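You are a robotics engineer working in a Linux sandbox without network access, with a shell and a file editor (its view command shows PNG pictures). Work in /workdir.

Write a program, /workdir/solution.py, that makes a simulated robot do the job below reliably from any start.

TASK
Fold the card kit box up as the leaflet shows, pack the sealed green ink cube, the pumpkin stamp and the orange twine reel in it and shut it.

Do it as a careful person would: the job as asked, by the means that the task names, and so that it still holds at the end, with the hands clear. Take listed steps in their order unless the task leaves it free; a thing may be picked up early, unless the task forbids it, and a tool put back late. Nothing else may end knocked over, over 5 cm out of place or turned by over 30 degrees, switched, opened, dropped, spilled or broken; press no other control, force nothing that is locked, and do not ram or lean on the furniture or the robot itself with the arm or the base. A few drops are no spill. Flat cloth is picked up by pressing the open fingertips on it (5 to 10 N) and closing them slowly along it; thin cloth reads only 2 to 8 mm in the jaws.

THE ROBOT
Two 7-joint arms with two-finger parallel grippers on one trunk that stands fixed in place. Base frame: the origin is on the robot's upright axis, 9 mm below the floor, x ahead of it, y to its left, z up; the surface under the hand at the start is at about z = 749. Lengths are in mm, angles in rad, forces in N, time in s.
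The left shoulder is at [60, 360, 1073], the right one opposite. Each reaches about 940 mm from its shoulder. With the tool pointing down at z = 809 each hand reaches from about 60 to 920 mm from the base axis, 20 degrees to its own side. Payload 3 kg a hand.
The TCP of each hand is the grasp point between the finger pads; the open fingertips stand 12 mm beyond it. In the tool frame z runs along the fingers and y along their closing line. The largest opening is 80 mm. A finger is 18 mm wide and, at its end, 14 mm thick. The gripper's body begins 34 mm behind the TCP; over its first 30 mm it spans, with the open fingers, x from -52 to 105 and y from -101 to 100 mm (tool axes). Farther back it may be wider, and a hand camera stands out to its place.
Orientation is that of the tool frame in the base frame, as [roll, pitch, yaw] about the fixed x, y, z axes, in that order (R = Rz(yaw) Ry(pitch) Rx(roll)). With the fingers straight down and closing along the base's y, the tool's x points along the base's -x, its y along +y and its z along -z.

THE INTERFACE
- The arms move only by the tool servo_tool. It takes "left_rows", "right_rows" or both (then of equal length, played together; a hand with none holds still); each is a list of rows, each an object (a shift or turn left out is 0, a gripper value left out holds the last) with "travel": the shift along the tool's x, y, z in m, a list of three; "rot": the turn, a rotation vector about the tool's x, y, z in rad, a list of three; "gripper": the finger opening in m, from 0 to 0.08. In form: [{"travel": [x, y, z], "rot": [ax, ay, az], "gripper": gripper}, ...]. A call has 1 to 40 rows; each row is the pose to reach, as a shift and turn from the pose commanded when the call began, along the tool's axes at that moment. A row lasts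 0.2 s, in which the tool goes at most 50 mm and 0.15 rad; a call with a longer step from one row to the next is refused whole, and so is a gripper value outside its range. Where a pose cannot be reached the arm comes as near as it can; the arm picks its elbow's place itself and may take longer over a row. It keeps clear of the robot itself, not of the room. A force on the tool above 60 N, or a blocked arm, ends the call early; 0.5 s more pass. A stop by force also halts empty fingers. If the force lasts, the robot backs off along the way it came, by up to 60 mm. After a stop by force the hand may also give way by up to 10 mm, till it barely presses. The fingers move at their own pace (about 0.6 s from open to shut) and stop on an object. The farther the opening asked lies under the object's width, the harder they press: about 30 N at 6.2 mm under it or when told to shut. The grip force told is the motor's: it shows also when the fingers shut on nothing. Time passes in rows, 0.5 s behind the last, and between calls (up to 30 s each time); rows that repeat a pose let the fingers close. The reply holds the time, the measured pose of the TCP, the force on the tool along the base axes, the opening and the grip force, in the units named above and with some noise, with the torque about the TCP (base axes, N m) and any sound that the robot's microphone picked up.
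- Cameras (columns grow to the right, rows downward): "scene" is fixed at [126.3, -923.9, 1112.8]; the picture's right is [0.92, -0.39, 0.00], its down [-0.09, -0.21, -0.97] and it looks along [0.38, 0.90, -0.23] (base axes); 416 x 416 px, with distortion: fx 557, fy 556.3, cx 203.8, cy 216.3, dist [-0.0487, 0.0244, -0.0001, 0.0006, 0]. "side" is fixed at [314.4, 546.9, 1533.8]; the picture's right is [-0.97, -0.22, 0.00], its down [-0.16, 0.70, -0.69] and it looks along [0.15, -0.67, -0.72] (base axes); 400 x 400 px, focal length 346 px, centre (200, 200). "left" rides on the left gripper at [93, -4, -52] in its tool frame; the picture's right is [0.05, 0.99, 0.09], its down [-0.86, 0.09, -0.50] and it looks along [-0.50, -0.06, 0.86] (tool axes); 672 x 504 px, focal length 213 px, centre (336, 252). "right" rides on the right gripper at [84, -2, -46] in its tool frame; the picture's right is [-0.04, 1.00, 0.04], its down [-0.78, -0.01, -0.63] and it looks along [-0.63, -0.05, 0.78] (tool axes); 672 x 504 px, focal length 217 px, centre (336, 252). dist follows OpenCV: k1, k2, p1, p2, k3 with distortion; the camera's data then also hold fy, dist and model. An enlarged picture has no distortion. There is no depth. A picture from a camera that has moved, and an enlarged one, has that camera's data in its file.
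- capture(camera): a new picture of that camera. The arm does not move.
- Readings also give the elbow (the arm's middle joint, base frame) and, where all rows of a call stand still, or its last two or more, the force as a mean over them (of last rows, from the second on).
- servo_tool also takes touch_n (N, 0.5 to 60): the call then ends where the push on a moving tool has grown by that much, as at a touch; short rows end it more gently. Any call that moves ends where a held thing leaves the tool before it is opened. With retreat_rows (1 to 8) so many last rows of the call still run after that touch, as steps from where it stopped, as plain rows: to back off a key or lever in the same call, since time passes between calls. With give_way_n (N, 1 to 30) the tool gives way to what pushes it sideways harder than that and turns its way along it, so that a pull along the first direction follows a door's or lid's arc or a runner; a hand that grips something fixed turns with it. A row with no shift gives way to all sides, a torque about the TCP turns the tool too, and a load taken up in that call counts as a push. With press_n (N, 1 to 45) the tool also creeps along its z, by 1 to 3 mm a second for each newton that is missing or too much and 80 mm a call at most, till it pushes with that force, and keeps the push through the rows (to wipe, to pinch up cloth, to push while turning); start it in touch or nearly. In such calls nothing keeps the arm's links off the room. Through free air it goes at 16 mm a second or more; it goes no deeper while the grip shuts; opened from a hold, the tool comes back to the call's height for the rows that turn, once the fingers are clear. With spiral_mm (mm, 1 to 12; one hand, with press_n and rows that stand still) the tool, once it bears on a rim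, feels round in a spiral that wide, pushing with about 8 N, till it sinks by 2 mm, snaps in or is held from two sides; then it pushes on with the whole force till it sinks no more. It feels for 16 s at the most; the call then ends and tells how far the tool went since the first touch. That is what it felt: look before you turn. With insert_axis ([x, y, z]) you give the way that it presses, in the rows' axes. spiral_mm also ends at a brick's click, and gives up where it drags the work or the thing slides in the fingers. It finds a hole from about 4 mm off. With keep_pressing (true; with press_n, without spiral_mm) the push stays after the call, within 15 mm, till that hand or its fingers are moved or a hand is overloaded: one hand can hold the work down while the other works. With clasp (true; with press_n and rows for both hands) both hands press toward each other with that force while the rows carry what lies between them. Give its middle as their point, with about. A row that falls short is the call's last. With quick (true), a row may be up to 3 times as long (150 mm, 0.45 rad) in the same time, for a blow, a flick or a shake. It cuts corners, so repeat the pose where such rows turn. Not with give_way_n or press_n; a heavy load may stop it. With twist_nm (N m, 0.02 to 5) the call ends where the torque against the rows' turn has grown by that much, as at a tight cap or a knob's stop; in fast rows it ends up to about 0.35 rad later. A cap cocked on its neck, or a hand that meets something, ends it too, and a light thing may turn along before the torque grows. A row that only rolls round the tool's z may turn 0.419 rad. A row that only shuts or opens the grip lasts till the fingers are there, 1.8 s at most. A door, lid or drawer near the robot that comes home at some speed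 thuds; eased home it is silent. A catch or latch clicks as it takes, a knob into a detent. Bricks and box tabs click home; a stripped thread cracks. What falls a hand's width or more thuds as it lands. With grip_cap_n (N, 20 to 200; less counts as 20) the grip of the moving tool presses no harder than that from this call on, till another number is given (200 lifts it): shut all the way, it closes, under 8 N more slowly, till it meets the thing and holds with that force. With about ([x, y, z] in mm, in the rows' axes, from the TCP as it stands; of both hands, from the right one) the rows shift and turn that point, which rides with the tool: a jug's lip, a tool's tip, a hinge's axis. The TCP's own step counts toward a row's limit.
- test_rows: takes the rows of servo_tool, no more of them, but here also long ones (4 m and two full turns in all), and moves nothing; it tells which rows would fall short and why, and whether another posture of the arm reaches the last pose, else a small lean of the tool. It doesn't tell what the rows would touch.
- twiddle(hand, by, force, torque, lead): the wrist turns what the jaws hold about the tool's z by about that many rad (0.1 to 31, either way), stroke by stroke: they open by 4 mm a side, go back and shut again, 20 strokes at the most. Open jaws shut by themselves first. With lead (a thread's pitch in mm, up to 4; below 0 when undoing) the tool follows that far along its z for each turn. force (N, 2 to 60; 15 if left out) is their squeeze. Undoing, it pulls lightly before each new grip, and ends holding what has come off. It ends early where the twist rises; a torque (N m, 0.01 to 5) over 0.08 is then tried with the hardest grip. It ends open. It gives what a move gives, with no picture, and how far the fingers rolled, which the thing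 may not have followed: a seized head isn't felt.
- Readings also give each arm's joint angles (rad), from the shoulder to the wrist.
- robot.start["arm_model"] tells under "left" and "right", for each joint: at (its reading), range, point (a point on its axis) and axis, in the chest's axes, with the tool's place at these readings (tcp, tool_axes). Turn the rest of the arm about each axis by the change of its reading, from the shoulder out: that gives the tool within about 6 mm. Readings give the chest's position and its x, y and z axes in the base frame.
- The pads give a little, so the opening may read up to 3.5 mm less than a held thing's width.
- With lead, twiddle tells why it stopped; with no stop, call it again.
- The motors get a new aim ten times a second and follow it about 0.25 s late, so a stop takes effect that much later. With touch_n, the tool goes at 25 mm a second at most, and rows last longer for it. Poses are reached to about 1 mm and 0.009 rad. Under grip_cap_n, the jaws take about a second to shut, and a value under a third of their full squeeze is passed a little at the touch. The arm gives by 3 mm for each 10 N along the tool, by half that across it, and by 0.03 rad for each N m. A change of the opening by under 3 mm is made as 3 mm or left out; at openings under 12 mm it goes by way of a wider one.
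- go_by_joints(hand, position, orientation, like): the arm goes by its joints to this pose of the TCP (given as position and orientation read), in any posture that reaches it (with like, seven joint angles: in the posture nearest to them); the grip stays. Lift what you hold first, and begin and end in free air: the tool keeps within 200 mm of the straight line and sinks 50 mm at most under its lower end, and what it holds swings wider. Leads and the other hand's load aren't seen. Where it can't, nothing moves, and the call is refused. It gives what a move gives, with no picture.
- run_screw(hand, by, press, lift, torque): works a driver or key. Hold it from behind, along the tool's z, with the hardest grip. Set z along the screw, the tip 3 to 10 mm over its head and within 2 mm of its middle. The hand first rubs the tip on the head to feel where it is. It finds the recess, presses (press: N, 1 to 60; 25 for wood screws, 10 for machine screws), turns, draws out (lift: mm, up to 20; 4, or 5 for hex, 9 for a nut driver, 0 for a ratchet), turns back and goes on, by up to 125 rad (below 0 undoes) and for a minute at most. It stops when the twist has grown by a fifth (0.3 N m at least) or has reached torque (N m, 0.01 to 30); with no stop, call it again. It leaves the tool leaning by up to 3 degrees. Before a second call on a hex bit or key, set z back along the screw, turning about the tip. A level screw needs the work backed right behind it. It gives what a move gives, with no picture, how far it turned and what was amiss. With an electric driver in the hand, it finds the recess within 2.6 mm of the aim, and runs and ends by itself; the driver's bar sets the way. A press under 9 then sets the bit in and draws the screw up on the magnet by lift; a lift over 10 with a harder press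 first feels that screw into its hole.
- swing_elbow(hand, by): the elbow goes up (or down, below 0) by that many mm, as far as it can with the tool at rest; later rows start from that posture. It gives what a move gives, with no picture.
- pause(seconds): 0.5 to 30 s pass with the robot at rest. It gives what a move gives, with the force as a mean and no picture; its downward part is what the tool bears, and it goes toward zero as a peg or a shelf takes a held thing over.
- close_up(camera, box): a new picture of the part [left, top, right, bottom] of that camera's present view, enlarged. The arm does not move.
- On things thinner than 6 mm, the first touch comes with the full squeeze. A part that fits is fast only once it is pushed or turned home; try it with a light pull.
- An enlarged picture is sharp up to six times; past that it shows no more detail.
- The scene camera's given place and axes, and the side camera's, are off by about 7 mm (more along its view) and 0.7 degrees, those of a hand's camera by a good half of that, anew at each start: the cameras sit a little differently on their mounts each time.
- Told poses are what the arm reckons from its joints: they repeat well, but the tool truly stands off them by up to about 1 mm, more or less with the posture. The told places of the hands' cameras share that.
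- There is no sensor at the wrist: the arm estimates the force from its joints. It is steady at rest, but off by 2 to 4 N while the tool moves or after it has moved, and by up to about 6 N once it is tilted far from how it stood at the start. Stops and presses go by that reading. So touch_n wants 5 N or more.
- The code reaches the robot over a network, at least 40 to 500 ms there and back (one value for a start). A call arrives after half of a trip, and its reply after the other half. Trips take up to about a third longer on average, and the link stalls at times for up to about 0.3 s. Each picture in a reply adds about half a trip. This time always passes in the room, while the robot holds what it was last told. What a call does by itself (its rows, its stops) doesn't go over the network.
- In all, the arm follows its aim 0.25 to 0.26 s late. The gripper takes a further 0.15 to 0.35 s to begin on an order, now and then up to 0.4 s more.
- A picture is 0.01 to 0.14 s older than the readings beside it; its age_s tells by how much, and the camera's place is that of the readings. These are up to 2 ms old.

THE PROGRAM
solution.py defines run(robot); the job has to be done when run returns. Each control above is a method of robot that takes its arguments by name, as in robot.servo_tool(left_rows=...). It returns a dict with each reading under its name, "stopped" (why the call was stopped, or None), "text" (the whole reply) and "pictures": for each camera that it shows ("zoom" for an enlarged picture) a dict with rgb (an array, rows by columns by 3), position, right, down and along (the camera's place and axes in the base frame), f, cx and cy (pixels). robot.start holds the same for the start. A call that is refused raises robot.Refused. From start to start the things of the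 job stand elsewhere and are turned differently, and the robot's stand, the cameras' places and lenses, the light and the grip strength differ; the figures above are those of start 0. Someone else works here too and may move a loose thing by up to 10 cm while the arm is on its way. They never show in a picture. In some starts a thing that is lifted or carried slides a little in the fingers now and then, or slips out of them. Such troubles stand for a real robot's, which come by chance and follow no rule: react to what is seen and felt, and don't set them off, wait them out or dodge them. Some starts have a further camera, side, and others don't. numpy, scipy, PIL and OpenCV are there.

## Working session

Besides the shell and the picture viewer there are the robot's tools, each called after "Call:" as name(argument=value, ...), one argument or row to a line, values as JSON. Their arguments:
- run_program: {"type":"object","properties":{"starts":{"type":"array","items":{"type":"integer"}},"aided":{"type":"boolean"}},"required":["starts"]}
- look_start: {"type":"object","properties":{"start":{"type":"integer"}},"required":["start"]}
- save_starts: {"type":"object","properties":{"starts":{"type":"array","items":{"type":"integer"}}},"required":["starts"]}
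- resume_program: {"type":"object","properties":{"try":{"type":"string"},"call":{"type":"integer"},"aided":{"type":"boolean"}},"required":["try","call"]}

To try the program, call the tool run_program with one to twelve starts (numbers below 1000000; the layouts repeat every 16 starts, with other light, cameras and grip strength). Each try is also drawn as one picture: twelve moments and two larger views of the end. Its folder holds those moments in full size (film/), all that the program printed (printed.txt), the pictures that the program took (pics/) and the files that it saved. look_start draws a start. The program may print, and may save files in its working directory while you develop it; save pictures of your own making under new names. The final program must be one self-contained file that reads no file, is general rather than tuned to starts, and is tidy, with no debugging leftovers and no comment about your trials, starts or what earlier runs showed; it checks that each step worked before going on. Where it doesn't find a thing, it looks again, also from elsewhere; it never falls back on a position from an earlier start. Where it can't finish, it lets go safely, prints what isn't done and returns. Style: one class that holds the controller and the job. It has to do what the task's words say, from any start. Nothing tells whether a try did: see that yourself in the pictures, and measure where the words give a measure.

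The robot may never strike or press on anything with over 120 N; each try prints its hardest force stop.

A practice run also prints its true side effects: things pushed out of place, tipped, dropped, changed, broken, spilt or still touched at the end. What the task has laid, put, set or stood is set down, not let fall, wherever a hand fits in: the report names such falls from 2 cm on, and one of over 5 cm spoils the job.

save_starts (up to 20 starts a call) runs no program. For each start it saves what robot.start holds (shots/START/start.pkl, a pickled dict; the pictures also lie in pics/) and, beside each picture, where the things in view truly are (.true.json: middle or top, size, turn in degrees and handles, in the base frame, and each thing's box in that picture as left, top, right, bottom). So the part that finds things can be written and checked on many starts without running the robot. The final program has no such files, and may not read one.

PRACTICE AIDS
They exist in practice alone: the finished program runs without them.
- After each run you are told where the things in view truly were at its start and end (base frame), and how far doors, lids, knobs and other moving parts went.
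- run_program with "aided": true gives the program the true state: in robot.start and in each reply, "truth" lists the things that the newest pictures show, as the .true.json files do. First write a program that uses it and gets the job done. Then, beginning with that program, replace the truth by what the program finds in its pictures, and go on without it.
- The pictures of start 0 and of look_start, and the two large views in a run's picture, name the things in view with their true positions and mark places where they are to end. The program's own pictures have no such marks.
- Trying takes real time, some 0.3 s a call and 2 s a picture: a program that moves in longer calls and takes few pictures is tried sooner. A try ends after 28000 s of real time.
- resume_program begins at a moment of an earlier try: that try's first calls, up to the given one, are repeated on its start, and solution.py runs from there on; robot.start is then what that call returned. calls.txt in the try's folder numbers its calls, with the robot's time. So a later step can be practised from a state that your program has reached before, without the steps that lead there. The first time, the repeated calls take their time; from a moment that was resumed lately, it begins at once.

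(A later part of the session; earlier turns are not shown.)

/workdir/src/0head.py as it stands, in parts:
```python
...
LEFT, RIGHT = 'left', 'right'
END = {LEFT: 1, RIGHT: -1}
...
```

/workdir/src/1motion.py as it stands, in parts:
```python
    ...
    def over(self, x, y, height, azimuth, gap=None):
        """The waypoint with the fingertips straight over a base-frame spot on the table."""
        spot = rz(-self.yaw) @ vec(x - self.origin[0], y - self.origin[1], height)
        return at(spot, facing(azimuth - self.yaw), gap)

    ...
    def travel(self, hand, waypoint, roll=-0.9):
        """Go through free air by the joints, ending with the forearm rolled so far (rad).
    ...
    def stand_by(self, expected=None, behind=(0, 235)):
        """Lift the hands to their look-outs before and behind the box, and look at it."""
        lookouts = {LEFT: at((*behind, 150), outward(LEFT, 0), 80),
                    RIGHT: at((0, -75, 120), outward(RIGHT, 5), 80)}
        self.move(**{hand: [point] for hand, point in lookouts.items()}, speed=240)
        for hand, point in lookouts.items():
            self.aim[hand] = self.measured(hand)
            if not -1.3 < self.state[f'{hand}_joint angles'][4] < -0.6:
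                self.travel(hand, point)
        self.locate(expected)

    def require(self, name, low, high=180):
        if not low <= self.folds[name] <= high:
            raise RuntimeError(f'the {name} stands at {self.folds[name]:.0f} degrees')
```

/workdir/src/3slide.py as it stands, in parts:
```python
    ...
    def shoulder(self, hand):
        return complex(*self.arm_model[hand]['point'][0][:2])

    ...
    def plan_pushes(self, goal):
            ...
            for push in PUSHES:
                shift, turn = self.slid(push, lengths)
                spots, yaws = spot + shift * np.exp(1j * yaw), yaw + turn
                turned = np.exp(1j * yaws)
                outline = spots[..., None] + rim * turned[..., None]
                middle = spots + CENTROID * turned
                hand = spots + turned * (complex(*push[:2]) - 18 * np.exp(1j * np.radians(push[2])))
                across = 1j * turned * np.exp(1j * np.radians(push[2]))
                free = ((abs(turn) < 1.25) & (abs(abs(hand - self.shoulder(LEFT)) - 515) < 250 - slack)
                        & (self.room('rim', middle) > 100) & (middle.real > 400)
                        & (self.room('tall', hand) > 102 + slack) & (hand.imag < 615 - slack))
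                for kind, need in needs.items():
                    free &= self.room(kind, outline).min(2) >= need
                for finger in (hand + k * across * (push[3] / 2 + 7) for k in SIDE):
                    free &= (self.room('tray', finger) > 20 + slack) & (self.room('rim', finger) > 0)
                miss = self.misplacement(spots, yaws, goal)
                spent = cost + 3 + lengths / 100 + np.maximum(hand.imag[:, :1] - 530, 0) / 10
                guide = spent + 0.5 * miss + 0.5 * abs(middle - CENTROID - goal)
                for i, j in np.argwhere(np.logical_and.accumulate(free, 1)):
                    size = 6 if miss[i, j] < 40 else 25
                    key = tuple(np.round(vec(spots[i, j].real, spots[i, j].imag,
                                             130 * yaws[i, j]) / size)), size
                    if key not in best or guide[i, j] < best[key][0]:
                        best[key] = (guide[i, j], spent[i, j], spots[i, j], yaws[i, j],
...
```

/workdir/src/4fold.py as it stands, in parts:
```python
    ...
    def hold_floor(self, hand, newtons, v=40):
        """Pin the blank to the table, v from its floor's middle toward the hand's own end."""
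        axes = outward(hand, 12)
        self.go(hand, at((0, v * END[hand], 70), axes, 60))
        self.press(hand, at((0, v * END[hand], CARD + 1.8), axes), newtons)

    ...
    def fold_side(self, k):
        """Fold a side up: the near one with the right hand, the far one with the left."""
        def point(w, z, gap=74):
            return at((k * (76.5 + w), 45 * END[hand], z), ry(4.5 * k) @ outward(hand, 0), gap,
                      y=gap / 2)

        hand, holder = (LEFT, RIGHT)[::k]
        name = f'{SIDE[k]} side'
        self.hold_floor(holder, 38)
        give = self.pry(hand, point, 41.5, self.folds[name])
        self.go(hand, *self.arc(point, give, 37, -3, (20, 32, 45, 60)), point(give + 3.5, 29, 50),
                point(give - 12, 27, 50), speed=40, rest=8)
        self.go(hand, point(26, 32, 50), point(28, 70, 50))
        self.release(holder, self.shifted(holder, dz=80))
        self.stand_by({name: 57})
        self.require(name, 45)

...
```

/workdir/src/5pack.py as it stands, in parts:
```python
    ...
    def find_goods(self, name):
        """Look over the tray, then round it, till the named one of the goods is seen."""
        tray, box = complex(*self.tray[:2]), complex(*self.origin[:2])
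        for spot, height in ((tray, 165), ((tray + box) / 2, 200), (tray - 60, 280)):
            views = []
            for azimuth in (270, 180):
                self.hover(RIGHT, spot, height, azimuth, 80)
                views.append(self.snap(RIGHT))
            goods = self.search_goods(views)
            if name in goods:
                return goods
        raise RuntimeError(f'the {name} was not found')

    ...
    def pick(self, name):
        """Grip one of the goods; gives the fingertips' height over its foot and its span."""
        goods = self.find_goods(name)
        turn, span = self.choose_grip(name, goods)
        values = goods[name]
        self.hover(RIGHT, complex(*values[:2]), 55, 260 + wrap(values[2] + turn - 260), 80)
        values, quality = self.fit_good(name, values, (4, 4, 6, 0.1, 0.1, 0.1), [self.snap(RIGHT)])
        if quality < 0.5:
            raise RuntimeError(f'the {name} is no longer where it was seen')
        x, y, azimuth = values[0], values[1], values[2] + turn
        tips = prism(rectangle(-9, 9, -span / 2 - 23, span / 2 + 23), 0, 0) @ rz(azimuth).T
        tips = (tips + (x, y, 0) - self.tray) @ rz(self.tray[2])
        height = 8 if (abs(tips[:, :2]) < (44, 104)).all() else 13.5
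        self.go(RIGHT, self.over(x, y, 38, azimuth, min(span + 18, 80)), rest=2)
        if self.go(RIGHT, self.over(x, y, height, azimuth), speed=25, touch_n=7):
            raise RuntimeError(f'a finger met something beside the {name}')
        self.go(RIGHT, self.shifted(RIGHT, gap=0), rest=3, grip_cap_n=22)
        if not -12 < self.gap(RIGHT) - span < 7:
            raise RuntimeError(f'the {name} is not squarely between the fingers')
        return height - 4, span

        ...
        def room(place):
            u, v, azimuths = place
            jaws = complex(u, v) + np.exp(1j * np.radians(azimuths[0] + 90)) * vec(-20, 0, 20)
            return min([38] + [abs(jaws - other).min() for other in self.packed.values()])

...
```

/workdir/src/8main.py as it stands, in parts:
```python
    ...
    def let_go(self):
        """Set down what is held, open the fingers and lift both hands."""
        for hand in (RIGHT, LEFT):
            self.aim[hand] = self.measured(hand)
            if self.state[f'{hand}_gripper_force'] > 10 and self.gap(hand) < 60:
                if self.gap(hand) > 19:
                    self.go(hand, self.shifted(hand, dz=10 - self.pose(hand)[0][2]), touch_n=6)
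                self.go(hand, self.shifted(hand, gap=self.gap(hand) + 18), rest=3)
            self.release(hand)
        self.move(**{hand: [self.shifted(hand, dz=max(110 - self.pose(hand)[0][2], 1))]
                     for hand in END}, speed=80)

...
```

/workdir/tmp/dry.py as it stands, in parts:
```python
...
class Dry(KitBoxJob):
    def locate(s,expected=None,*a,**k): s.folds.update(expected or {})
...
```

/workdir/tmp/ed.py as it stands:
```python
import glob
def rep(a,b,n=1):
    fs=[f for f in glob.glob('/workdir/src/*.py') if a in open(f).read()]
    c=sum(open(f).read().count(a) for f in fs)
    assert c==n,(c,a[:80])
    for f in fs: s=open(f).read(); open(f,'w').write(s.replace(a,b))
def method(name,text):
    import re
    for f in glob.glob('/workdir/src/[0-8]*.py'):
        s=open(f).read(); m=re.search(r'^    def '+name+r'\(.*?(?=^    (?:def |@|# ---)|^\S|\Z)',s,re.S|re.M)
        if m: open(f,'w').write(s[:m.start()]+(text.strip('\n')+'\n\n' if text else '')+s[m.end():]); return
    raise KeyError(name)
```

Call:
resume_program(
  try="078_start104",
  call=558,
)

```text
start 104: the program ran to its end; ended at 911 s after 8 calls; force stops 0; side effects: none; picture: runs/080_start104/film.png
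truly, at the start (base frame, mm): card kit box middle [489.0, 222.0, 734.0], turned 147.0 degrees; sealed green ink cube middle [346.0, -113.0, 748.0], turned 110.0 degrees; card kit box inside top [488.0, 221.0, 735.0], turned 147.0 degrees; pumpkin stamp middle [431.0, -99.0, 749.0], turned 163.0 degrees; orange twine reel middle [527.0, -75.0, 750.0], turned 121.0 degrees; card kit box right front ear middle [455.0, 349.0, 734.0], turned to -0.0 degrees (shut 90.0, open 0.0); kit goods tray middle [442.0, -103.0, 738.0], turned -77.0 degrees; card kit box front wall middle [536.0, 295.0, 734.0], turned to -0.0 degrees (shut 90.0, open 0.0); card kit box wall top middle [549.0, 316.0, 734.0], turned to -0.0 degrees (shut 90.0, open 0.0); card kit box inner wall middle [562.0, 335.0, 734.0], turned to 0.0 degrees (shut 90.0, open 0.0); card kit box right side middle [407.0, 275.0, 734.0], turned to 0.0 degrees (shut 90.0, open 0.0); card kit box left front ear middle [618.0, 244.0, 734.0], turned to -0.0 degrees (shut 90.0, open 0.0); card kit box left lid wing middle [469.0, 31.0, 734.0], turned to 0.0 degrees (shut 90.0, open 0.0); card kit box right back ear middle [360.0, 202.0, 734.0], turned to 0.0 degrees (shut 90.0, open 0.0); card kit box left side middle [570.0, 169.0, 734.0], turned to 0.0 degrees (shut 90.0, open 0.0); card kit box back wall middle [441.0, 149.0, 734.0], turned to -0.0 degrees (shut 90.0, open 0.0)
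truly, at the end (base frame, mm): card kit box middle [553.0, 254.0, 734.0], turned -15.0 degrees; sealed green ink cube middle [556.0, 269.0, 747.0], turned 167.0 degrees; card kit box inside top [554.0, 256.0, 735.0], turned -15.0 degrees; pumpkin stamp middle [556.0, 265.0, 770.0], turned -104.0 degrees; orange twine reel middle [566.0, 308.0, 757.0], turned 158.0 degrees; card kit box lid flap middle [595.0, 411.0, 864.0], turned to 91.7 degrees (shut 90.0, open 0.0); card kit box wall top middle [537.0, 193.0, 776.0], turned to 81.1 degrees (shut 90.0, open 0.0); card kit box inner wall middle [538.0, 197.0, 756.0], turned to 97.8 degrees (shut 90.0, open 0.0); card kit box front wall middle [536.0, 190.0, 755.0], turned to 89.3 degrees (shut 90.0, open 0.0); card kit box lid middle [589.0, 388.0, 807.0], turned to 16.5 degrees (shut 90.0, open 0.0); card kit box right side middle [628.0, 234.0, 755.0], turned to 88.5 degrees (shut 90.0, open 0.0); card kit box right lid wing middle [667.0, 359.0, 815.0], turned to 46.4 degrees (shut 90.0, open 0.0); card kit box left side middle [479.0, 274.0, 755.0], turned to 88.5 degrees (shut 90.0, open 0.0); card kit box left lid wing middle [508.0, 402.0, 815.0], turned to 47.1 degrees (shut 90.0, open 0.0); card kit box right back ear middle [622.0, 303.0, 755.0], turned to 86.1 degrees (shut 90.0, open 0.0); card kit box left back ear middle [518.0, 331.0, 755.0], turned to 85.2 degrees (shut 90.0, open 0.0)
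truly, parts that move: card kit box right front ear turns from 90 (shut) to 0 (open) degrees: -0 at the start, -0 to -0 on the way, -0 at the end; card kit box front wall turns from 90 (shut) to 0 (open) degrees: -0 at the start, -0 to 89.3 on the way, 89.3 at the end; card kit box wall top turns from 90 (shut) to 0 (open) degrees: -0 at the start, -0 to 81.1 on the way, 81.1 at the end; card kit box inner wall turns from 90 (shut) to 0 (open) degrees: 0 at the start, 0 to 97.8 on the way, 97.8 at the end; card kit box right side turns from 90 (shut) to 0 (open) degrees: 0 at the start, 0 to 88.5 on the way, 88.5 at the end; card kit box left front ear turns from 90 (shut) to 0 (open) degrees: -0 at the start, -0 to -0 on the way, -0 at the end; card kit box left lid wing turns from 90 (shut) to 0 (open) degrees: 0 at the start, 0 to 47.1 on the way, 47.1 at the end; card kit box right back ear turns from 90 (shut) to 0 (open) degrees: 0 at the start, 0 to 86.1 on the way, 86.1 at the end
ok home [0.134, -0.382, 0.007, 2.436, 0.003, 1.089, 0.134]
ok p [0.162, 0.995, 0.904, 1.511, -0.855, 0.976, -0.028]
ok (165, 270) [-0.962, 0.501, 1.501, 2.478, -0.749, 0.777, -0.456]
ok (165, 180) [-0.866, 0.145, 1.424, 2.52, -0.246, 0.613, 0.764]
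ok (260, 270) [-0.934, 0.564, 1.536, 2.155, -0.651, 1.065, -0.623]
ok (260, 180) [-0.831, 0.213, 1.356, 2.185, -0.258, 0.927, 0.679]
ok back [0.143, 1.023, 0.942, 1.503, -0.894, 1.002, -0.021]
ok p [0.152, 1.007, 0.922, 1.51, -0.869, 0.988, -0.028]
```

```bash
cd /workdir && grep -m1 -B12 -A4 'out of reach' runs/078_start104/log.txt | cut -c1-190; tmp/s 078 104 '^# 2' 45 | cut -c1-100
```

```text
38 push_blank:764 l[190.8 135.1 14.2] F[1 3 -2] g30.4 w-1.2 |
39 push_blank:767 l[189.4 139.3 57.1] F[-1 2 0] g30.4 w-0.8 |
40 hover:709 l[-0.1 47.1 163.1] F[-2 2 -1] g79.7 w0.0 |
~ locate q0.99 at[548. 382.2 732.6] 75.0
~ plan (506+170j) [(-105.3, 181, -134, 104), (118, 0, -68, 162), (0, 263.5, -35, 162), (-105.3, 181, -134, 57)]
42 hover:709 l[-121.7 180.8 60.6] F[2 1 0] g29.4 w-0.6 |
43 push_blank:756 l[-121.1 180.2 19.3] F[0 1 1] g29.4 w-1.3 |
44 feel:317 l[-121.5 181.5 12.4] F[0 -4 21] g29.1 w-1.3 |
45 push_blank:761 l[-120.5 181.4 12.2] F[-4 1 6] g29.4 w-1.3 |
46 push_blank:764 l[-5. 203.3 13.8] F[0 1 1] g29.4 w-1.8 |
47 push_blank:767 l[-9.5 205.8 55.6] F[-1 1 1] g29.4 w-2.0 |
48 hover:709 l[-53.9 107.2 113.] F[0 0 1] g80.0 w-2.9 |
! left hand out of reach, approached as far as the arm can: row 4 (row 4: joint 5, 6 at its end (1 is at the shoulder); short by 25.0 mm and 0.017 rad)
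! lay_out: a pose was out of reach
49 release:311 r[-711.3 -323.6 307.1] F[-1 -1 0] g80.0 w-0.3 |
50 release:311 l[-54.7 108.2 118.9] F[1 1 -1] g80.0 w-2.9 |
51 let_go:1353 l[-55.1 108.8 120.1] F[-1 2 0] g80.0 w-2.9 r[-711.1 -323.6 308.5] F[1 0 -2] g80.0 w-0.3 |
== 104
# 2 fold_side(1,) call 138 t257 elbow542
139 hold r[ 0 -43 82] F[1 1 0] g59 |
140 press r[-0 -43 25] F[2 1 0] g59 |
141 press r[-0 -43 16] F[1 0 27] g60 |
142 press r[-0 -43 16] F[2 -1 37] g60 |
143 pry l[88 44 74] F[-2 0 1] g74 H38 |
144 pry l[88 44 22] F[-2 -1 0] g74 H37 |
145 feel l[88 44 15] F[-3 1 8] g73 H37 |
146 pry l[85 44 16] F[-1 0 3] g74 H37 |
147 pry l[79 45 15] F[9 0 3] g75 H37 |
148 pry l[77 45 15] F[11 2 3] g76 H38 |
149 pry l[76 46 15] F[12 4 3] g76 H37 |
150 pry l[75 46 15] F[16 5 3] g76 H39 |
151 pry l[74 44 15] F[14 -1 3] g76 H41 |
152 pry l[58 44 46] F[-2 3 0] g74 H40 |
153 pry l[84 44 34] F[-2 0 2] g74 H41 |
154 pry l[87 44 22] F[-3 0 0] g74 H40 |
155 feel l[88 44 15] F[-4 3 8] g73 H40 |
156 pry l[85 44 16] F[-1 -1 3] g74 H40 |
157 pry l[78 44 15] F[3 1 7] g74 H40 |
158 pry l[75 44 15] F[7 -1 3] g75 H40 |
159 pry l[73 45 15] F[16 -1 2] g76 H41 |
160 pry l[73 44 15] F[12 -1 2] g76 H41 |
161 pry l[57 44 46] F[0 0 -2] g74 H40 |
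162 pry l[84 44 35] F[-3 0 2] g74 H40 |
163 pry l[88 44 22] F[-3 2 2] g74 H41 |
164 feel l[88 44 15] F[-4 1 6] g73 H40 |
165 pry l[86 44 15] F[1 -1 2] g74 H40 |
166 pry l[78 44 15] F[4 1 6] g74 H40 |
167 pry l[74 44 15] F[5 1 7] g75 H40 |
168 pry l[73 44 15] F[15 1 3] g76 H40 |
169 pry l[72 44 15] F[14 -1 4] g76 H39 |
170 pry l[58 44 46] F[-2 1 1] g74 H38 |
171 pry l[84 44 35] F[-3 -2 1] g74 H38 |
172 pry l[85 44 20] F[-2 0 3] g74 H38 |
173 fold l[34 44 41] F[-1 -1 1] g49 H38 |
174 fold l[80 44 84] F[-1 0 2] g49 H38 |
175 releas r[-4 -43 24] F[2 0 -2] g59 |
176 releas r[-3 -47 76] F[-1 -2 -1] g59 |
177 stand l[ 1 234 162] F[-2 1 0] g80 r[-0 -77 131] F[1 1 -1] g80 |
~ locate q1.00 at[507 168 732] 2 Rs=1 Ls=63
! fold_side: the far side stands at 1 degrees
180 releas r[ 3 -76 139] F[1 2 0] g80 |
181 releas l[10 234 170] F[-1 -3 1] g80 |
182 let l[10 234 172] F[-2 -2 0] g80 r[ 2 -76 140] F[1 0 0] g80 |
183 stand l[-1 235 161] F[0 1 1] g80 r[-0 -76 132] F[2 1 -1] g80 |
```

```bash
cd /workdir && cat > tmp/e.py <<'E'
from ed import *
rep("""                self.travel(hand, point)
        self.locate(expected)""","""                try:
                    self.travel(hand, point)
                except self.robot.Refused:
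                    self.travel(hand, self.over(480, 300 * END[hand], 340, 180), roll=0)
                    self.travel(hand, point)
        self.locate(expected)""")
rep("(tray - 60, 280)","(tray + 90, 260)")
rep("self.hold_floor(holder, 38)","self.hold_floor(holder, 42)")
rep("""                free = ((abs(turn) < 1.25) & (abs(abs(hand - self.shoulder(LEFT)) - 515) < 250 - slack)
""","""                stretch = abs(hand - self.shoulder(LEFT))
                free = ((abs(turn) < 1.25) & (abs(stretch - 515) < 250 - slack)
""")
rep("""                    free &= (self.room('tray', finger) > 20 + slack) & (self.room('rim', finger) > 0)
""","""                    free &= self.room('tray', finger) > 20 + slack
                    free &= self.room('rim', finger) > 0
""")
rep("touch_n=6)","touch_n=7)")
E
cd tmp && python3 e.py && cd .. && awk 'length>100{print FILENAME": "FNR}' src/[0-8]*.py; ./mk fails=9
```

```text
dry 525,130: 780 s, 444 calls; lay_out:781 noik 0 left; roll_inner_wall:953 hands 3 ; release:312 hands 1 ; fold_lid_rims:1099 hands 2 ; raise_lid:1126 elbow -598 ; lower_lid:1326 arms -5 j6-j7
```

Call:
run_program(
  starts=[99,101,103,104,105,107,108,109,110,111],
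)

```text
start 99: the program ran to its end; ended at 667 s after 428 calls; force stops 0; side effects: none; picture: runs/081_start99/film.png
truly, at the start (base frame, mm): card kit box middle [573.0, 139.0, 733.0], turned 60.0 degrees; sealed green ink cube middle [562.0, -179.0, 745.0], turned -72.0 degrees; card kit box inside top [572.0, 140.0, 734.0], turned 60.0 degrees; pumpkin stamp middle [481.0, -129.0, 747.0], turned -140.0 degrees; orange twine reel middle [384.0, -132.0, 748.0], turned 42.0 degrees; card kit box back wall middle [498.0, 184.0, 733.0], turned to -0.0 degrees (shut 90.0, open 0.0); card kit box lid middle [427.0, 225.0, 733.0], turned to -0.0 degrees (shut 90.0, open 0.0); card kit box right back ear middle [548.0, 267.0, 733.0], turned to 0.0 degrees (shut 90.0, open 0.0); card kit box right lid wing middle [469.0, 302.0, 733.0], turned to 0.0 degrees (shut 90.0, open 0.0); card kit box left back ear middle [449.0, 100.0, 733.0], turned to 0.0 degrees (shut 90.0, open 0.0); card kit box left lid wing middle [381.0, 151.0, 733.0], turned to 0.0 degrees (shut 90.0, open 0.0); card kit box right side middle [622.0, 223.0, 733.0], turned to 0.0 degrees (shut 90.0, open 0.0); card kit box lid flap middle [360.0, 264.0, 733.0], turned to 0.0 degrees (shut 90.0, open 0.0); card kit box left side middle [524.0, 56.0, 733.0], turned to 0.0 degrees (shut 90.0, open 0.0); card kit box front wall middle [648.0, 95.0, 733.0], turned to -0.0 degrees (shut 90.0, open 0.0); kit goods tray middle [482.0, -148.0, 737.0], turned -96.0 degrees
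truly, at the end (base frame, mm): card kit box middle [509.0, 170.0, 733.0], turned -6.0 degrees; sealed green ink cube middle [511.0, 203.0, 744.0], turned -96.0 degrees; card kit box inside top [510.0, 171.0, 734.0], turned -6.0 degrees; pumpkin stamp middle [470.0, 164.0, 746.0], turned 173.0 degrees; orange twine reel middle [552.0, 159.0, 747.0], turned -17.0 degrees; card kit box wall top middle [502.0, 106.0, 774.0], turned to 83.9 degrees (shut 90.0, open 0.0); card kit box lid flap middle [503.0, 114.0, 757.0], turned to 91.4 degrees (shut 90.0, open 0.0); card kit box front wall middle [502.0, 103.0, 754.0], turned to 89.3 degrees (shut 90.0, open 0.0); card kit box inner wall middle [503.0, 110.0, 754.0], turned to 95.1 degrees (shut 90.0, open 0.0); card kit box lid middle [510.0, 174.0, 773.0], turned to 89.9 degrees (shut 90.0, open 0.0); card kit box right front ear middle [553.0, 101.0, 754.0], turned to 89.5 degrees (shut 90.0, open 0.0); card kit box left front ear middle [451.0, 112.0, 754.0], turned to 89.5 degrees (shut 90.0, open 0.0); card kit box right lid wing middle [582.0, 164.0, 758.0], turned to 87.1 degrees (shut 90.0, open 0.0); card kit box left lid wing middle [437.0, 180.0, 758.0], turned to 87.1 degrees (shut 90.0, open 0.0); card kit box right side middle [586.0, 161.0, 754.0], turned to 88.9 degrees (shut 90.0, open 0.0); card kit box left side middle [433.0, 178.0, 754.0], turned to 88.9 degrees (shut 90.0, open 0.0)
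truly, parts that move: card kit box back wall turns from 90 (shut) to 0 (open) degrees: -0 at the start, -0.4 to 90.7 on the way, 90.6 at the end; card kit box lid turns from 90 (shut) to 0 (open) degrees: -0 at the start, -0.4 to 89.9 on the way, 89.9 at the end; card kit box right back ear turns from 90 (shut) to 0 (open) degrees: 0 at the start, 0 to 162.7 on the way, 90 at the end; card kit box right lid wing turns from 90 (shut) to 0 (open) degrees: 0 at the start, 0 to 91.8 on the way, 87.1 at the end; card kit box left back ear turns from 90 (shut) to 0 (open) degrees: 0 at the start, 0 to 161.3 on the way, 90 at the end; card kit box left lid wing turns from 90 (shut) to 0 (open) degrees: 0 at the start, 0 to 88.4 on the way, 87.1 at the end; card kit box right side turns from 90 (shut) to 0 (open) degrees: 0 at the start, 0 to 112.7 on the way, 88.9 at the end; card kit box lid flap turns from 90 (shut) to 0 (open) degrees: 0 at the start, -2.7 to 170.6 on the way, 91.4 at the end
shut: the lid sprang open again
shut: the front wall is not between the fingers
The box is folded, packed and shut.

start 101: the program ran to its end; ended at 683 s after 438 calls; force stops 0; side effects: none; picture: runs/081_start101/film.png
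truly, at the start (base frame, mm): card kit box middle [417.0, 222.0, 749.0], turned -45.0 degrees; sealed green ink cube middle [459.0, -82.0, 762.0], turned 81.0 degrees; card kit box inside top [418.0, 223.0, 751.0], turned -45.0 degrees; pumpkin stamp middle [539.0, -85.0, 764.0], turned -140.0 degrees; orange twine reel middle [580.0, -126.0, 766.0], turned 133.0 degrees; card kit box back wall middle [478.0, 284.0, 749.0], turned to -0.0 degrees (shut 90.0, open 0.0); card kit box right back ear middle [547.0, 215.0, 749.0], turned to 0.0 degrees (shut 90.0, open 0.0); card kit box lid middle [536.0, 342.0, 749.0], turned to -0.0 degrees (shut 90.0, open 0.0); card kit box right lid wing middle [600.0, 282.0, 749.0], turned to 0.0 degrees (shut 90.0, open 0.0); card kit box left back ear middle [409.0, 351.0, 749.0], turned to 0.0 degrees (shut 90.0, open 0.0); card kit box right side middle [486.0, 153.0, 749.0], turned to 0.0 degrees (shut 90.0, open 0.0); card kit box left lid wing middle [476.0, 405.0, 749.0], turned to 0.0 degrees (shut 90.0, open 0.0); card kit box left side middle [348.0, 290.0, 749.0], turned to 0.0 degrees (shut 90.0, open 0.0); card kit box lid flap middle [591.0, 397.0, 749.0], turned to 0.0 degrees (shut 90.0, open 0.0); card kit box front wall middle [355.0, 160.0, 749.0], turned to -0.0 degrees (shut 90.0, open 0.0); card kit box right front ear middle [423.0, 90.0, 749.0], turned to -0.0 degrees (shut 90.0, open 0.0)
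truly, at the end (base frame, mm): card kit box middle [525.0, 124.0, 749.0], turned -8.0 degrees; sealed green ink cube middle [528.0, 153.0, 761.0], turned 82.0 degrees; card kit box inside top [525.0, 126.0, 751.0], turned -8.0 degrees; pumpkin stamp middle [486.0, 120.0, 763.0], turned -99.0 degrees; orange twine reel middle [562.0, 112.0, 765.0], turned 71.0 degrees; card kit box wall top middle [516.0, 61.0, 791.0], turned to 81.3 degrees (shut 90.0, open 0.0); card kit box lid flap middle [517.0, 69.0, 774.0], turned to 91.2 degrees (shut 90.0, open 0.0); card kit box inner wall middle [516.0, 65.0, 771.0], turned to 97.6 degrees (shut 90.0, open 0.0); card kit box front wall middle [515.0, 58.0, 770.0], turned to 89.3 degrees (shut 90.0, open 0.0); card kit box lid middle [526.0, 129.0, 790.0], turned to 91.1 degrees (shut 90.0, open 0.0); card kit box right front ear middle [566.0, 54.0, 770.0], turned to 89.5 degrees (shut 90.0, open 0.0); card kit box left front ear middle [465.0, 69.0, 770.0], turned to 89.5 degrees (shut 90.0, open 0.0); card kit box right lid wing middle [597.0, 116.0, 775.0], turned to 87.1 degrees (shut 90.0, open 0.0); card kit box left lid wing middle [453.0, 138.0, 775.0], turned to 87.1 degrees (shut 90.0, open 0.0); card kit box right side middle [601.0, 113.0, 770.0], turned to 89.0 degrees (shut 90.0, open 0.0); card kit box left side middle [449.0, 135.0, 770.0], turned to 89.0 degrees (shut 90.0, open 0.0)
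truly, parts that move: card kit box back wall turns from 90 (shut) to 0 (open) degrees: -0 at the start, -0.3 to 90.8 on the way, 89.3 at the end; card kit box right back ear turns from 90 (shut) to 0 (open) degrees: 0 at the start, 0 to 161.7 on the way, 91.2 at the end; card kit box lid turns from 90 (shut) to 0 (open) degrees: -0 at the start, -0.5 to 91.1 on the way, 91.1 at the end; card kit box right lid wing turns from 90 (shut) to 0 (open) degrees: 0 at the start, 0 to 93.1 on the way, 87.1 at the end; card kit box left back ear turns from 90 (shut) to 0 (open) degrees: 0 at the start, 0 to 161.6 on the way, 91.2 at the end; card kit box right side turns from 90 (shut) to 0 (open) degrees: 0 at the start, 0 to 113.3 on the way, 89 at the end; card kit box left lid wing turns from 90 (shut) to 0 (open) degrees: 0 at the start, -0.1 to 88.9 on the way, 87.1 at the end; card kit box left side turns from 90 (shut) to 0 (open) degrees: 0 at the start, 0 to 117.6 on the way, 89 at the end
pack: a finger met something beside the stamp
The box is folded, packed and shut.

start 103: the program ran to its end; ended at 742 s after 420 calls; force stops 0; side effects: sealed green ink cube was let fall 5 cm into its place; picture: runs/081_start103/film.png
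truly, at the start (base frame, mm): card kit box middle [606.0, 121.0, 734.0], turned 53.0 degrees; sealed green ink cube middle [575.0, -110.0, 748.0], turned -85.0 degrees; card kit box inside top [604.0, 122.0, 735.0], turned 53.0 degrees; pumpkin stamp middle [515.0, -134.0, 749.0], turned -27.0 degrees; orange twine reel middle [437.0, -148.0, 750.0], turned 137.0 degrees; kit goods tray middle [528.0, -145.0, 738.0], turned -72.0 degrees; card kit box back wall middle [536.0, 174.0, 734.0], turned to -0.0 degrees (shut 90.0, open 0.0); card kit box left front ear middle [619.0, -10.0, 734.0], turned to -0.0 degrees (shut 90.0, open 0.0); card kit box right back ear middle [594.0, 251.0, 734.0], turned to 0.0 degrees (shut 90.0, open 0.0); card kit box right side middle [664.0, 199.0, 734.0], turned to 0.0 degrees (shut 90.0, open 0.0); card kit box lid middle [470.0, 223.0, 734.0], turned to -0.0 degrees (shut 90.0, open 0.0); card kit box right lid wing middle [520.0, 294.0, 734.0], turned to 0.0 degrees (shut 90.0, open 0.0); card kit box left side middle [548.0, 43.0, 734.0], turned to 0.0 degrees (shut 90.0, open 0.0); card kit box left back ear middle [478.0, 95.0, 734.0], turned to 0.0 degrees (shut 90.0, open 0.0); card kit box front wall middle [676.0, 69.0, 734.0], turned to -0.0 degrees (shut 90.0, open 0.0); card kit box right front ear middle [735.0, 146.0, 734.0], turned to -0.0 degrees (shut 90.0, open 0.0)
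truly, at the end (base frame, mm): card kit box middle [525.0, 127.0, 734.0], turned 0.0 degrees; sealed green ink cube middle [582.0, 38.0, 749.0], turned -129.0 degrees; card kit box inside top [525.0, 128.0, 735.0], turned 0.0 degrees; pumpkin stamp middle [515.0, -134.0, 749.0], turned -27.0 degrees; orange twine reel middle [437.0, -148.0, 750.0], turned 137.0 degrees; card kit box lid flap middle [526.0, 286.0, 872.0], turned to 76.8 degrees (shut 90.0, open 0.0); card kit box right front ear middle [576.0, 63.0, 755.0], turned to 89.5 degrees (shut 90.0, open 0.0); card kit box wall top middle [525.0, 63.0, 775.0], turned to 87.0 degrees (shut 90.0, open 0.0); card kit box front wall middle [525.0, 60.0, 754.0], turned to 89.3 degrees (shut 90.0, open 0.0); card kit box inner wall middle [525.0, 67.0, 755.0], turned to 92.0 degrees (shut 90.0, open 0.0); card kit box right side middle [602.0, 126.0, 754.0], turned to 89.0 degrees (shut 90.0, open 0.0); card kit box lid middle [526.0, 261.0, 810.0], turned to 15.7 degrees (shut 90.0, open 0.0); card kit box left front ear middle [474.0, 64.0, 755.0], turned to 89.5 degrees (shut 90.0, open 0.0); card kit box left lid wing middle [443.0, 254.0, 818.0], turned to 45.2 degrees (shut 90.0, open 0.0); card kit box right lid wing middle [609.0, 253.0, 818.0], turned to 44.9 degrees (shut 90.0, open 0.0); card kit box right back ear middle [579.0, 191.0, 755.0], turned to 87.4 degrees (shut 90.0, open 0.0)
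truly, parts that move: card kit box back wall turns from 90 (shut) to 0 (open) degrees: -0 at the start, -0.6 to 90.8 on the way, 38.8 at the end; card kit box left front ear turns from 90 (shut) to 0 (open) degrees: -0 at the start, -0 to 115.5 on the way, 89.5 at the end; card kit box right back ear turns from 90 (shut) to 0 (open) degrees: 0 at the start, 0 to 163.4 on the way, 87.4 at the end; card kit box right side turns from 90 (shut) to 0 (open) degrees: 0 at the start, 0 to 115.7 on the way, 89 at the end; card kit box lid turns from 90 (shut) to 0 (open) degrees: -0 at the start, -0.1 to 38.8 on the way, 15.7 at the end; card kit box right lid wing turns from 90 (shut) to 0 (open) degrees: 0 at the start, 0 to 90.1 on the way, 44.9 at the end; card kit box left side turns from 90 (shut) to 0 (open) degrees: 0 at the start, 0 to 116.6 on the way, 88.8 at the end; card kit box left back ear turns from 90 (shut) to 0 (open) degrees: 0 at the start, 0 to 161.2 on the way, 86.2 at the end
pack: the ink cube slipped out of the fingers
pack: a finger met something beside the ink cube
pack: a finger met something beside the ink cube
pack: a finger met something beside the ink cube
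pack: a finger met something beside the ink cube
Not done: packing the ink cube, packing the stamp, packing the twine reel, shutting the box.

start 104: the program ran to its end; ended at 187 s after 98 calls; force stops 1, the hardest at 63 N; side effects: none; picture: runs/081_start104/film.png
truly, at the start (base frame, mm): card kit box middle [489.0, 222.0, 734.0], turned 147.0 degrees; sealed green ink cube middle [346.0, -113.0, 748.0], turned 110.0 degrees; card kit box inside top [488.0, 221.0, 735.0], turned 147.0 degrees; pumpkin stamp middle [431.0, -99.0, 749.0], turned 163.0 degrees; orange twine reel middle [527.0, -75.0, 750.0], turned 121.0 degrees; card kit box right front ear middle [455.0, 349.0, 734.0], turned to -0.0 degrees (shut 90.0, open 0.0); kit goods tray middle [442.0, -103.0, 738.0], turned -77.0 degrees; card kit box front wall middle [536.0, 295.0, 734.0], turned to -0.0 degrees (shut 90.0, open 0.0); card kit box wall top middle [549.0, 316.0, 734.0], turned to -0.0 degrees (shut 90.0, open 0.0); card kit box inner wall middle [562.0, 335.0, 734.0], turned to 0.0 degrees (shut 90.0, open 0.0); card kit box right side middle [407.0, 275.0, 734.0], turned to 0.0 degrees (shut 90.0, open 0.0); card kit box left front ear middle [618.0, 244.0, 734.0], turned to -0.0 degrees (shut 90.0, open 0.0); card kit box left lid wing middle [469.0, 31.0, 734.0], turned to 0.0 degrees (shut 90.0, open 0.0); card kit box right back ear middle [360.0, 202.0, 734.0], turned to 0.0 degrees (shut 90.0, open 0.0); card kit box left side middle [570.0, 169.0, 734.0], turned to 0.0 degrees (shut 90.0, open 0.0); card kit box back wall middle [441.0, 149.0, 734.0], turned to -0.0 degrees (shut 90.0, open 0.0)
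truly, at the end (base frame, mm): card kit box middle [428.0, 168.0, 734.0], turned 2.0 degrees; sealed green ink cube middle [346.0, -113.0, 748.0], turned 110.0 degrees; card kit box inside top [428.0, 169.0, 736.0], turned 2.0 degrees; pumpkin stamp middle [431.0, -99.0, 749.0], turned 163.0 degrees; orange twine reel middle [527.0, -75.0, 750.0], turned 121.0 degrees; card kit box left side middle [331.0, 164.0, 734.0], turned to 0.0 degrees (shut 90.0, open 0.0); card kit box left back ear middle [327.0, 250.0, 734.0], turned to 0.0 degrees (shut 90.0, open 0.0); card kit box left front ear middle [335.0, 75.0, 734.0], turned to 0.0 degrees (shut 90.0, open 0.0); card kit box back wall middle [424.0, 255.0, 734.0], turned to -0.0 degrees (shut 90.0, open 0.0); card kit box left lid wing middle [333.0, 336.0, 734.0], turned to -0.0 degrees (shut 90.0, open 0.0); card kit box front wall middle [431.0, 80.0, 734.0], turned to -0.0 degrees (shut 90.0, open 0.0); card kit box lid middle [421.0, 337.0, 734.0], turned to 0.0 degrees (shut 90.0, open 0.0); card kit box wall top middle [432.0, 57.0, 734.0], turned to 0.0 degrees (shut 90.0, open 0.0); card kit box inner wall middle [433.0, 33.0, 734.0], turned to 0.0 degrees (shut 90.0, open 0.0); card kit box right side middle [525.0, 172.0, 734.0], turned to -0.0 degrees (shut 90.0, open 0.0); card kit box right back ear middle [521.0, 258.0, 734.0], turned to 0.0 degrees (shut 90.0, open 0.0)
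truly, parts that move: card kit box right front ear turns from 90 (shut) to 0 (open) degrees: -0 at the start, -0 to -0 on the way, 0 at the end; card kit box front wall turns from 90 (shut) to 0 (open) degrees: -0 at the start, -0 to -0 on the way, -0 at the end; card kit box wall top turns from 90 (shut) to 0 (open) degrees: -0 at the start, -0 to -0 on the way, 0 at the end; card kit box inner wall turns from 90 (shut) to 0 (open) degrees: 0 at the start, 0 to 0 on the way, 0 at the end; card kit box right side turns from 90 (shut) to 0 (open) degrees: 0 at the start, 0 to 0 on the way, -0 at the end; card kit box left front ear turns from 90 (shut) to 0 (open) degrees: -0 at the start, -0 to -0 on the way, 0 at the end; card kit box left lid wing turns from 90 (shut) to 0 (open) degrees: 0 at the start, 0 to 0 on the way, -0 at the end; card kit box right back ear turns from 90 (shut) to 0 (open) degrees: 0 at the start, 0 to 0 on the way, 0 at the end
lay_out: a pose was out of reach
lay_out: stopped in row 7 (left hand): the force on the tool passed its limit at 63 N (the readings are from after the stop); the commanded pose is now the measured one
lay_out: a pose was out of reach
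lay_out: a pose was out of reach
lay_out: a pose was out of reach
let_go: a pose was out of reach
Not done: laying the blank out, folding the near side up, folding the far side up, folding the back ears in, folding the front ears in, locking the front wall, squaring the back ears, folding the back wall, folding the wings and the flap, raising the lid, packing the ink cube, packing the stamp, packing the twine reel, shutting the box.

start 105: the program ran to its end; ended at 925 s after 536 calls; force stops 0; side effects: none; picture: runs/081_start105/film.png
truly, at the start (base frame, mm): card kit box middle [621.0, 130.0, 736.0], turned -90.0 degrees; sealed green ink cube middle [604.0, -118.0, 748.0], turned -161.0 degrees; card kit box inside top [623.0, 130.0, 737.0], turned -90.0 degrees; pumpkin stamp middle [670.0, -144.0, 750.0], turned 156.0 degrees; orange twine reel middle [737.0, -171.0, 751.0], turned -106.0 degrees; card kit box left front ear middle [533.0, 228.0, 736.0], turned to -0.0 degrees (shut 90.0, open 0.0); card kit box wall top middle [510.0, 131.0, 736.0], turned to -0.0 degrees (shut 90.0, open 0.0); card kit box inner wall middle [486.0, 131.0, 736.0], turned to 0.0 degrees (shut 90.0, open 0.0); card kit box front wall middle [534.0, 131.0, 736.0], turned to -0.0 degrees (shut 90.0, open 0.0); card kit box left side middle [621.0, 228.0, 736.0], turned to 0.0 degrees (shut 90.0, open 0.0); card kit box right front ear middle [532.0, 34.0, 736.0], turned to -0.0 degrees (shut 90.0, open 0.0); card kit box left back ear middle [708.0, 227.0, 736.0], turned to 0.0 degrees (shut 90.0, open 0.0); card kit box right side middle [620.0, 33.0, 736.0], turned to 0.0 degrees (shut 90.0, open 0.0); card kit box back wall middle [708.0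, 130.0, 736.0], turned to -0.0 degrees (shut 90.0, open 0.0); kit goods tray middle [661.0, -153.0, 740.0], turned 73.0 degrees; card kit box right back ear middle [707.0, 33.0, 736.0], turned to 0.0 degrees (shut 90.0, open 0.0)
truly, at the end (base frame, mm): card kit box middle [544.0, 147.0, 736.0], turned -8.0 degrees; sealed green ink cube middle [546.0, 175.0, 747.0], turned 173.0 degrees; card kit box inside top [544.0, 148.0, 737.0], turned -8.0 degrees; pumpkin stamp middle [500.0, 140.0, 749.0], turned 172.0 degrees; orange twine reel middle [583.0, 134.0, 750.0], turned -173.0 degrees; card kit box wall top middle [535.0, 84.0, 777.0], turned to 81.4 degrees (shut 90.0, open 0.0); card kit box lid flap middle [536.0, 91.0, 760.0], turned to 92.1 degrees (shut 90.0, open 0.0); card kit box inner wall middle [535.0, 87.0, 757.0], turned to 97.5 degrees (shut 90.0, open 0.0); card kit box front wall middle [535.0, 80.0, 756.0], turned to 89.3 degrees (shut 90.0, open 0.0); card kit box lid middle [544.0, 151.0, 776.0], turned to 89.5 degrees (shut 90.0, open 0.0); card kit box right front ear middle [586.0, 77.0, 757.0], turned to 89.5 degrees (shut 90.0, open 0.0); card kit box left front ear middle [484.0, 91.0, 757.0], turned to 89.5 degrees (shut 90.0, open 0.0); card kit box right lid wing middle [616.0, 139.0, 761.0], turned to 87.0 degrees (shut 90.0, open 0.0); card kit box left lid wing middle [472.0, 158.0, 761.0], turned to 87.0 degrees (shut 90.0, open 0.0); card kit box right side middle [620.0, 136.0, 756.0], turned to 88.9 degrees (shut 90.0, open 0.0); card kit box left side middle [467.0, 157.0, 756.0], turned to 88.9 degrees (shut 90.0, open 0.0)
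truly, parts that move: card kit box left front ear turns from 90 (shut) to 0 (open) degrees: -0 at the start, -0 to 113.5 on the way, 89.5 at the end; card kit box wall top turns from 90 (shut) to 0 (open) degrees: -0 at the start, -1.1 to 98.2 on the way, 81.4 at the end; card kit box inner wall turns from 90 (shut) to 0 (open) degrees: 0 at the start, -9.7 to 108.2 on the way, 97.5 at the end; card kit box front wall turns from 90 (shut) to 0 (open) degrees: -0 at the start, -0 to 90.8 on the way, 89.3 at the end; card kit box left side turns from 90 (shut) to 0 (open) degrees: 0 at the start, 0 to 117.2 on the way, 88.9 at the end; card kit box right front ear turns from 90 (shut) to 0 (open) degrees: -0 at the start, -0 to 114.1 on the way, 89.5 at the end; card kit box left back ear turns from 90 (shut) to 0 (open) degrees: 0 at the start, 0 to 162.5 on the way, 90 at the end; card kit box right side turns from 90 (shut) to 0 (open) degrees: 0 at the start, 0 to 118.2 on the way, 88.9 at the end
lay_out: the blank did not come to its work place
The box is folded, packed and shut.

start 107: the program ran to its end; ended at 274 s after 165 calls; force stops 0; side effects: none; picture: runs/081_start107/film.png
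truly, at the start (base frame, mm): card kit box middle [459.0, 304.0, 747.0], turned 37.0 degrees; sealed green ink cube middle [571.0, -87.0, 759.0], turned -88.0 degrees; card kit box inside top [458.0, 305.0, 748.0], turned 37.0 degrees; pumpkin stamp middle [568.0, 7.0, 761.0], turned 43.0 degrees; orange twine reel middle [512.0, 78.0, 761.0], turned 34.0 degrees; kit goods tray middle [559.0, -2.0, 751.0], turned -162.0 degrees; card kit box right back ear middle [484.0, 432.0, 747.0], turned to 0.0 degrees (shut 90.0, open 0.0); card kit box right lid wing middle [424.0, 494.0, 747.0], turned to 0.0 degrees (shut 90.0, open 0.0); card kit box back wall middle [406.0, 373.0, 747.0], turned to -0.0 degrees (shut 90.0, open 0.0); card kit box lid middle [356.0, 439.0, 747.0], turned to -0.0 degrees (shut 90.0, open 0.0); card kit box right side middle [537.0, 363.0, 747.0], turned to 0.0 degrees (shut 90.0, open 0.0); card kit box lid flap middle [309.0, 500.0, 747.0], turned to 0.0 degrees (shut 90.0, open 0.0); card kit box left lid wing middle [286.0, 388.0, 747.0], turned to 0.0 degrees (shut 90.0, open 0.0); card kit box left back ear middle [330.0, 314.0, 747.0], turned to 0.0 degrees (shut 90.0, open 0.0); card kit box right front ear middle [590.0, 292.0, 747.0], turned to -0.0 degrees (shut 90.0, open 0.0); card kit box inner wall middle [541.0, 197.0, 747.0], turned to 0.0 degrees (shut 90.0, open 0.0)
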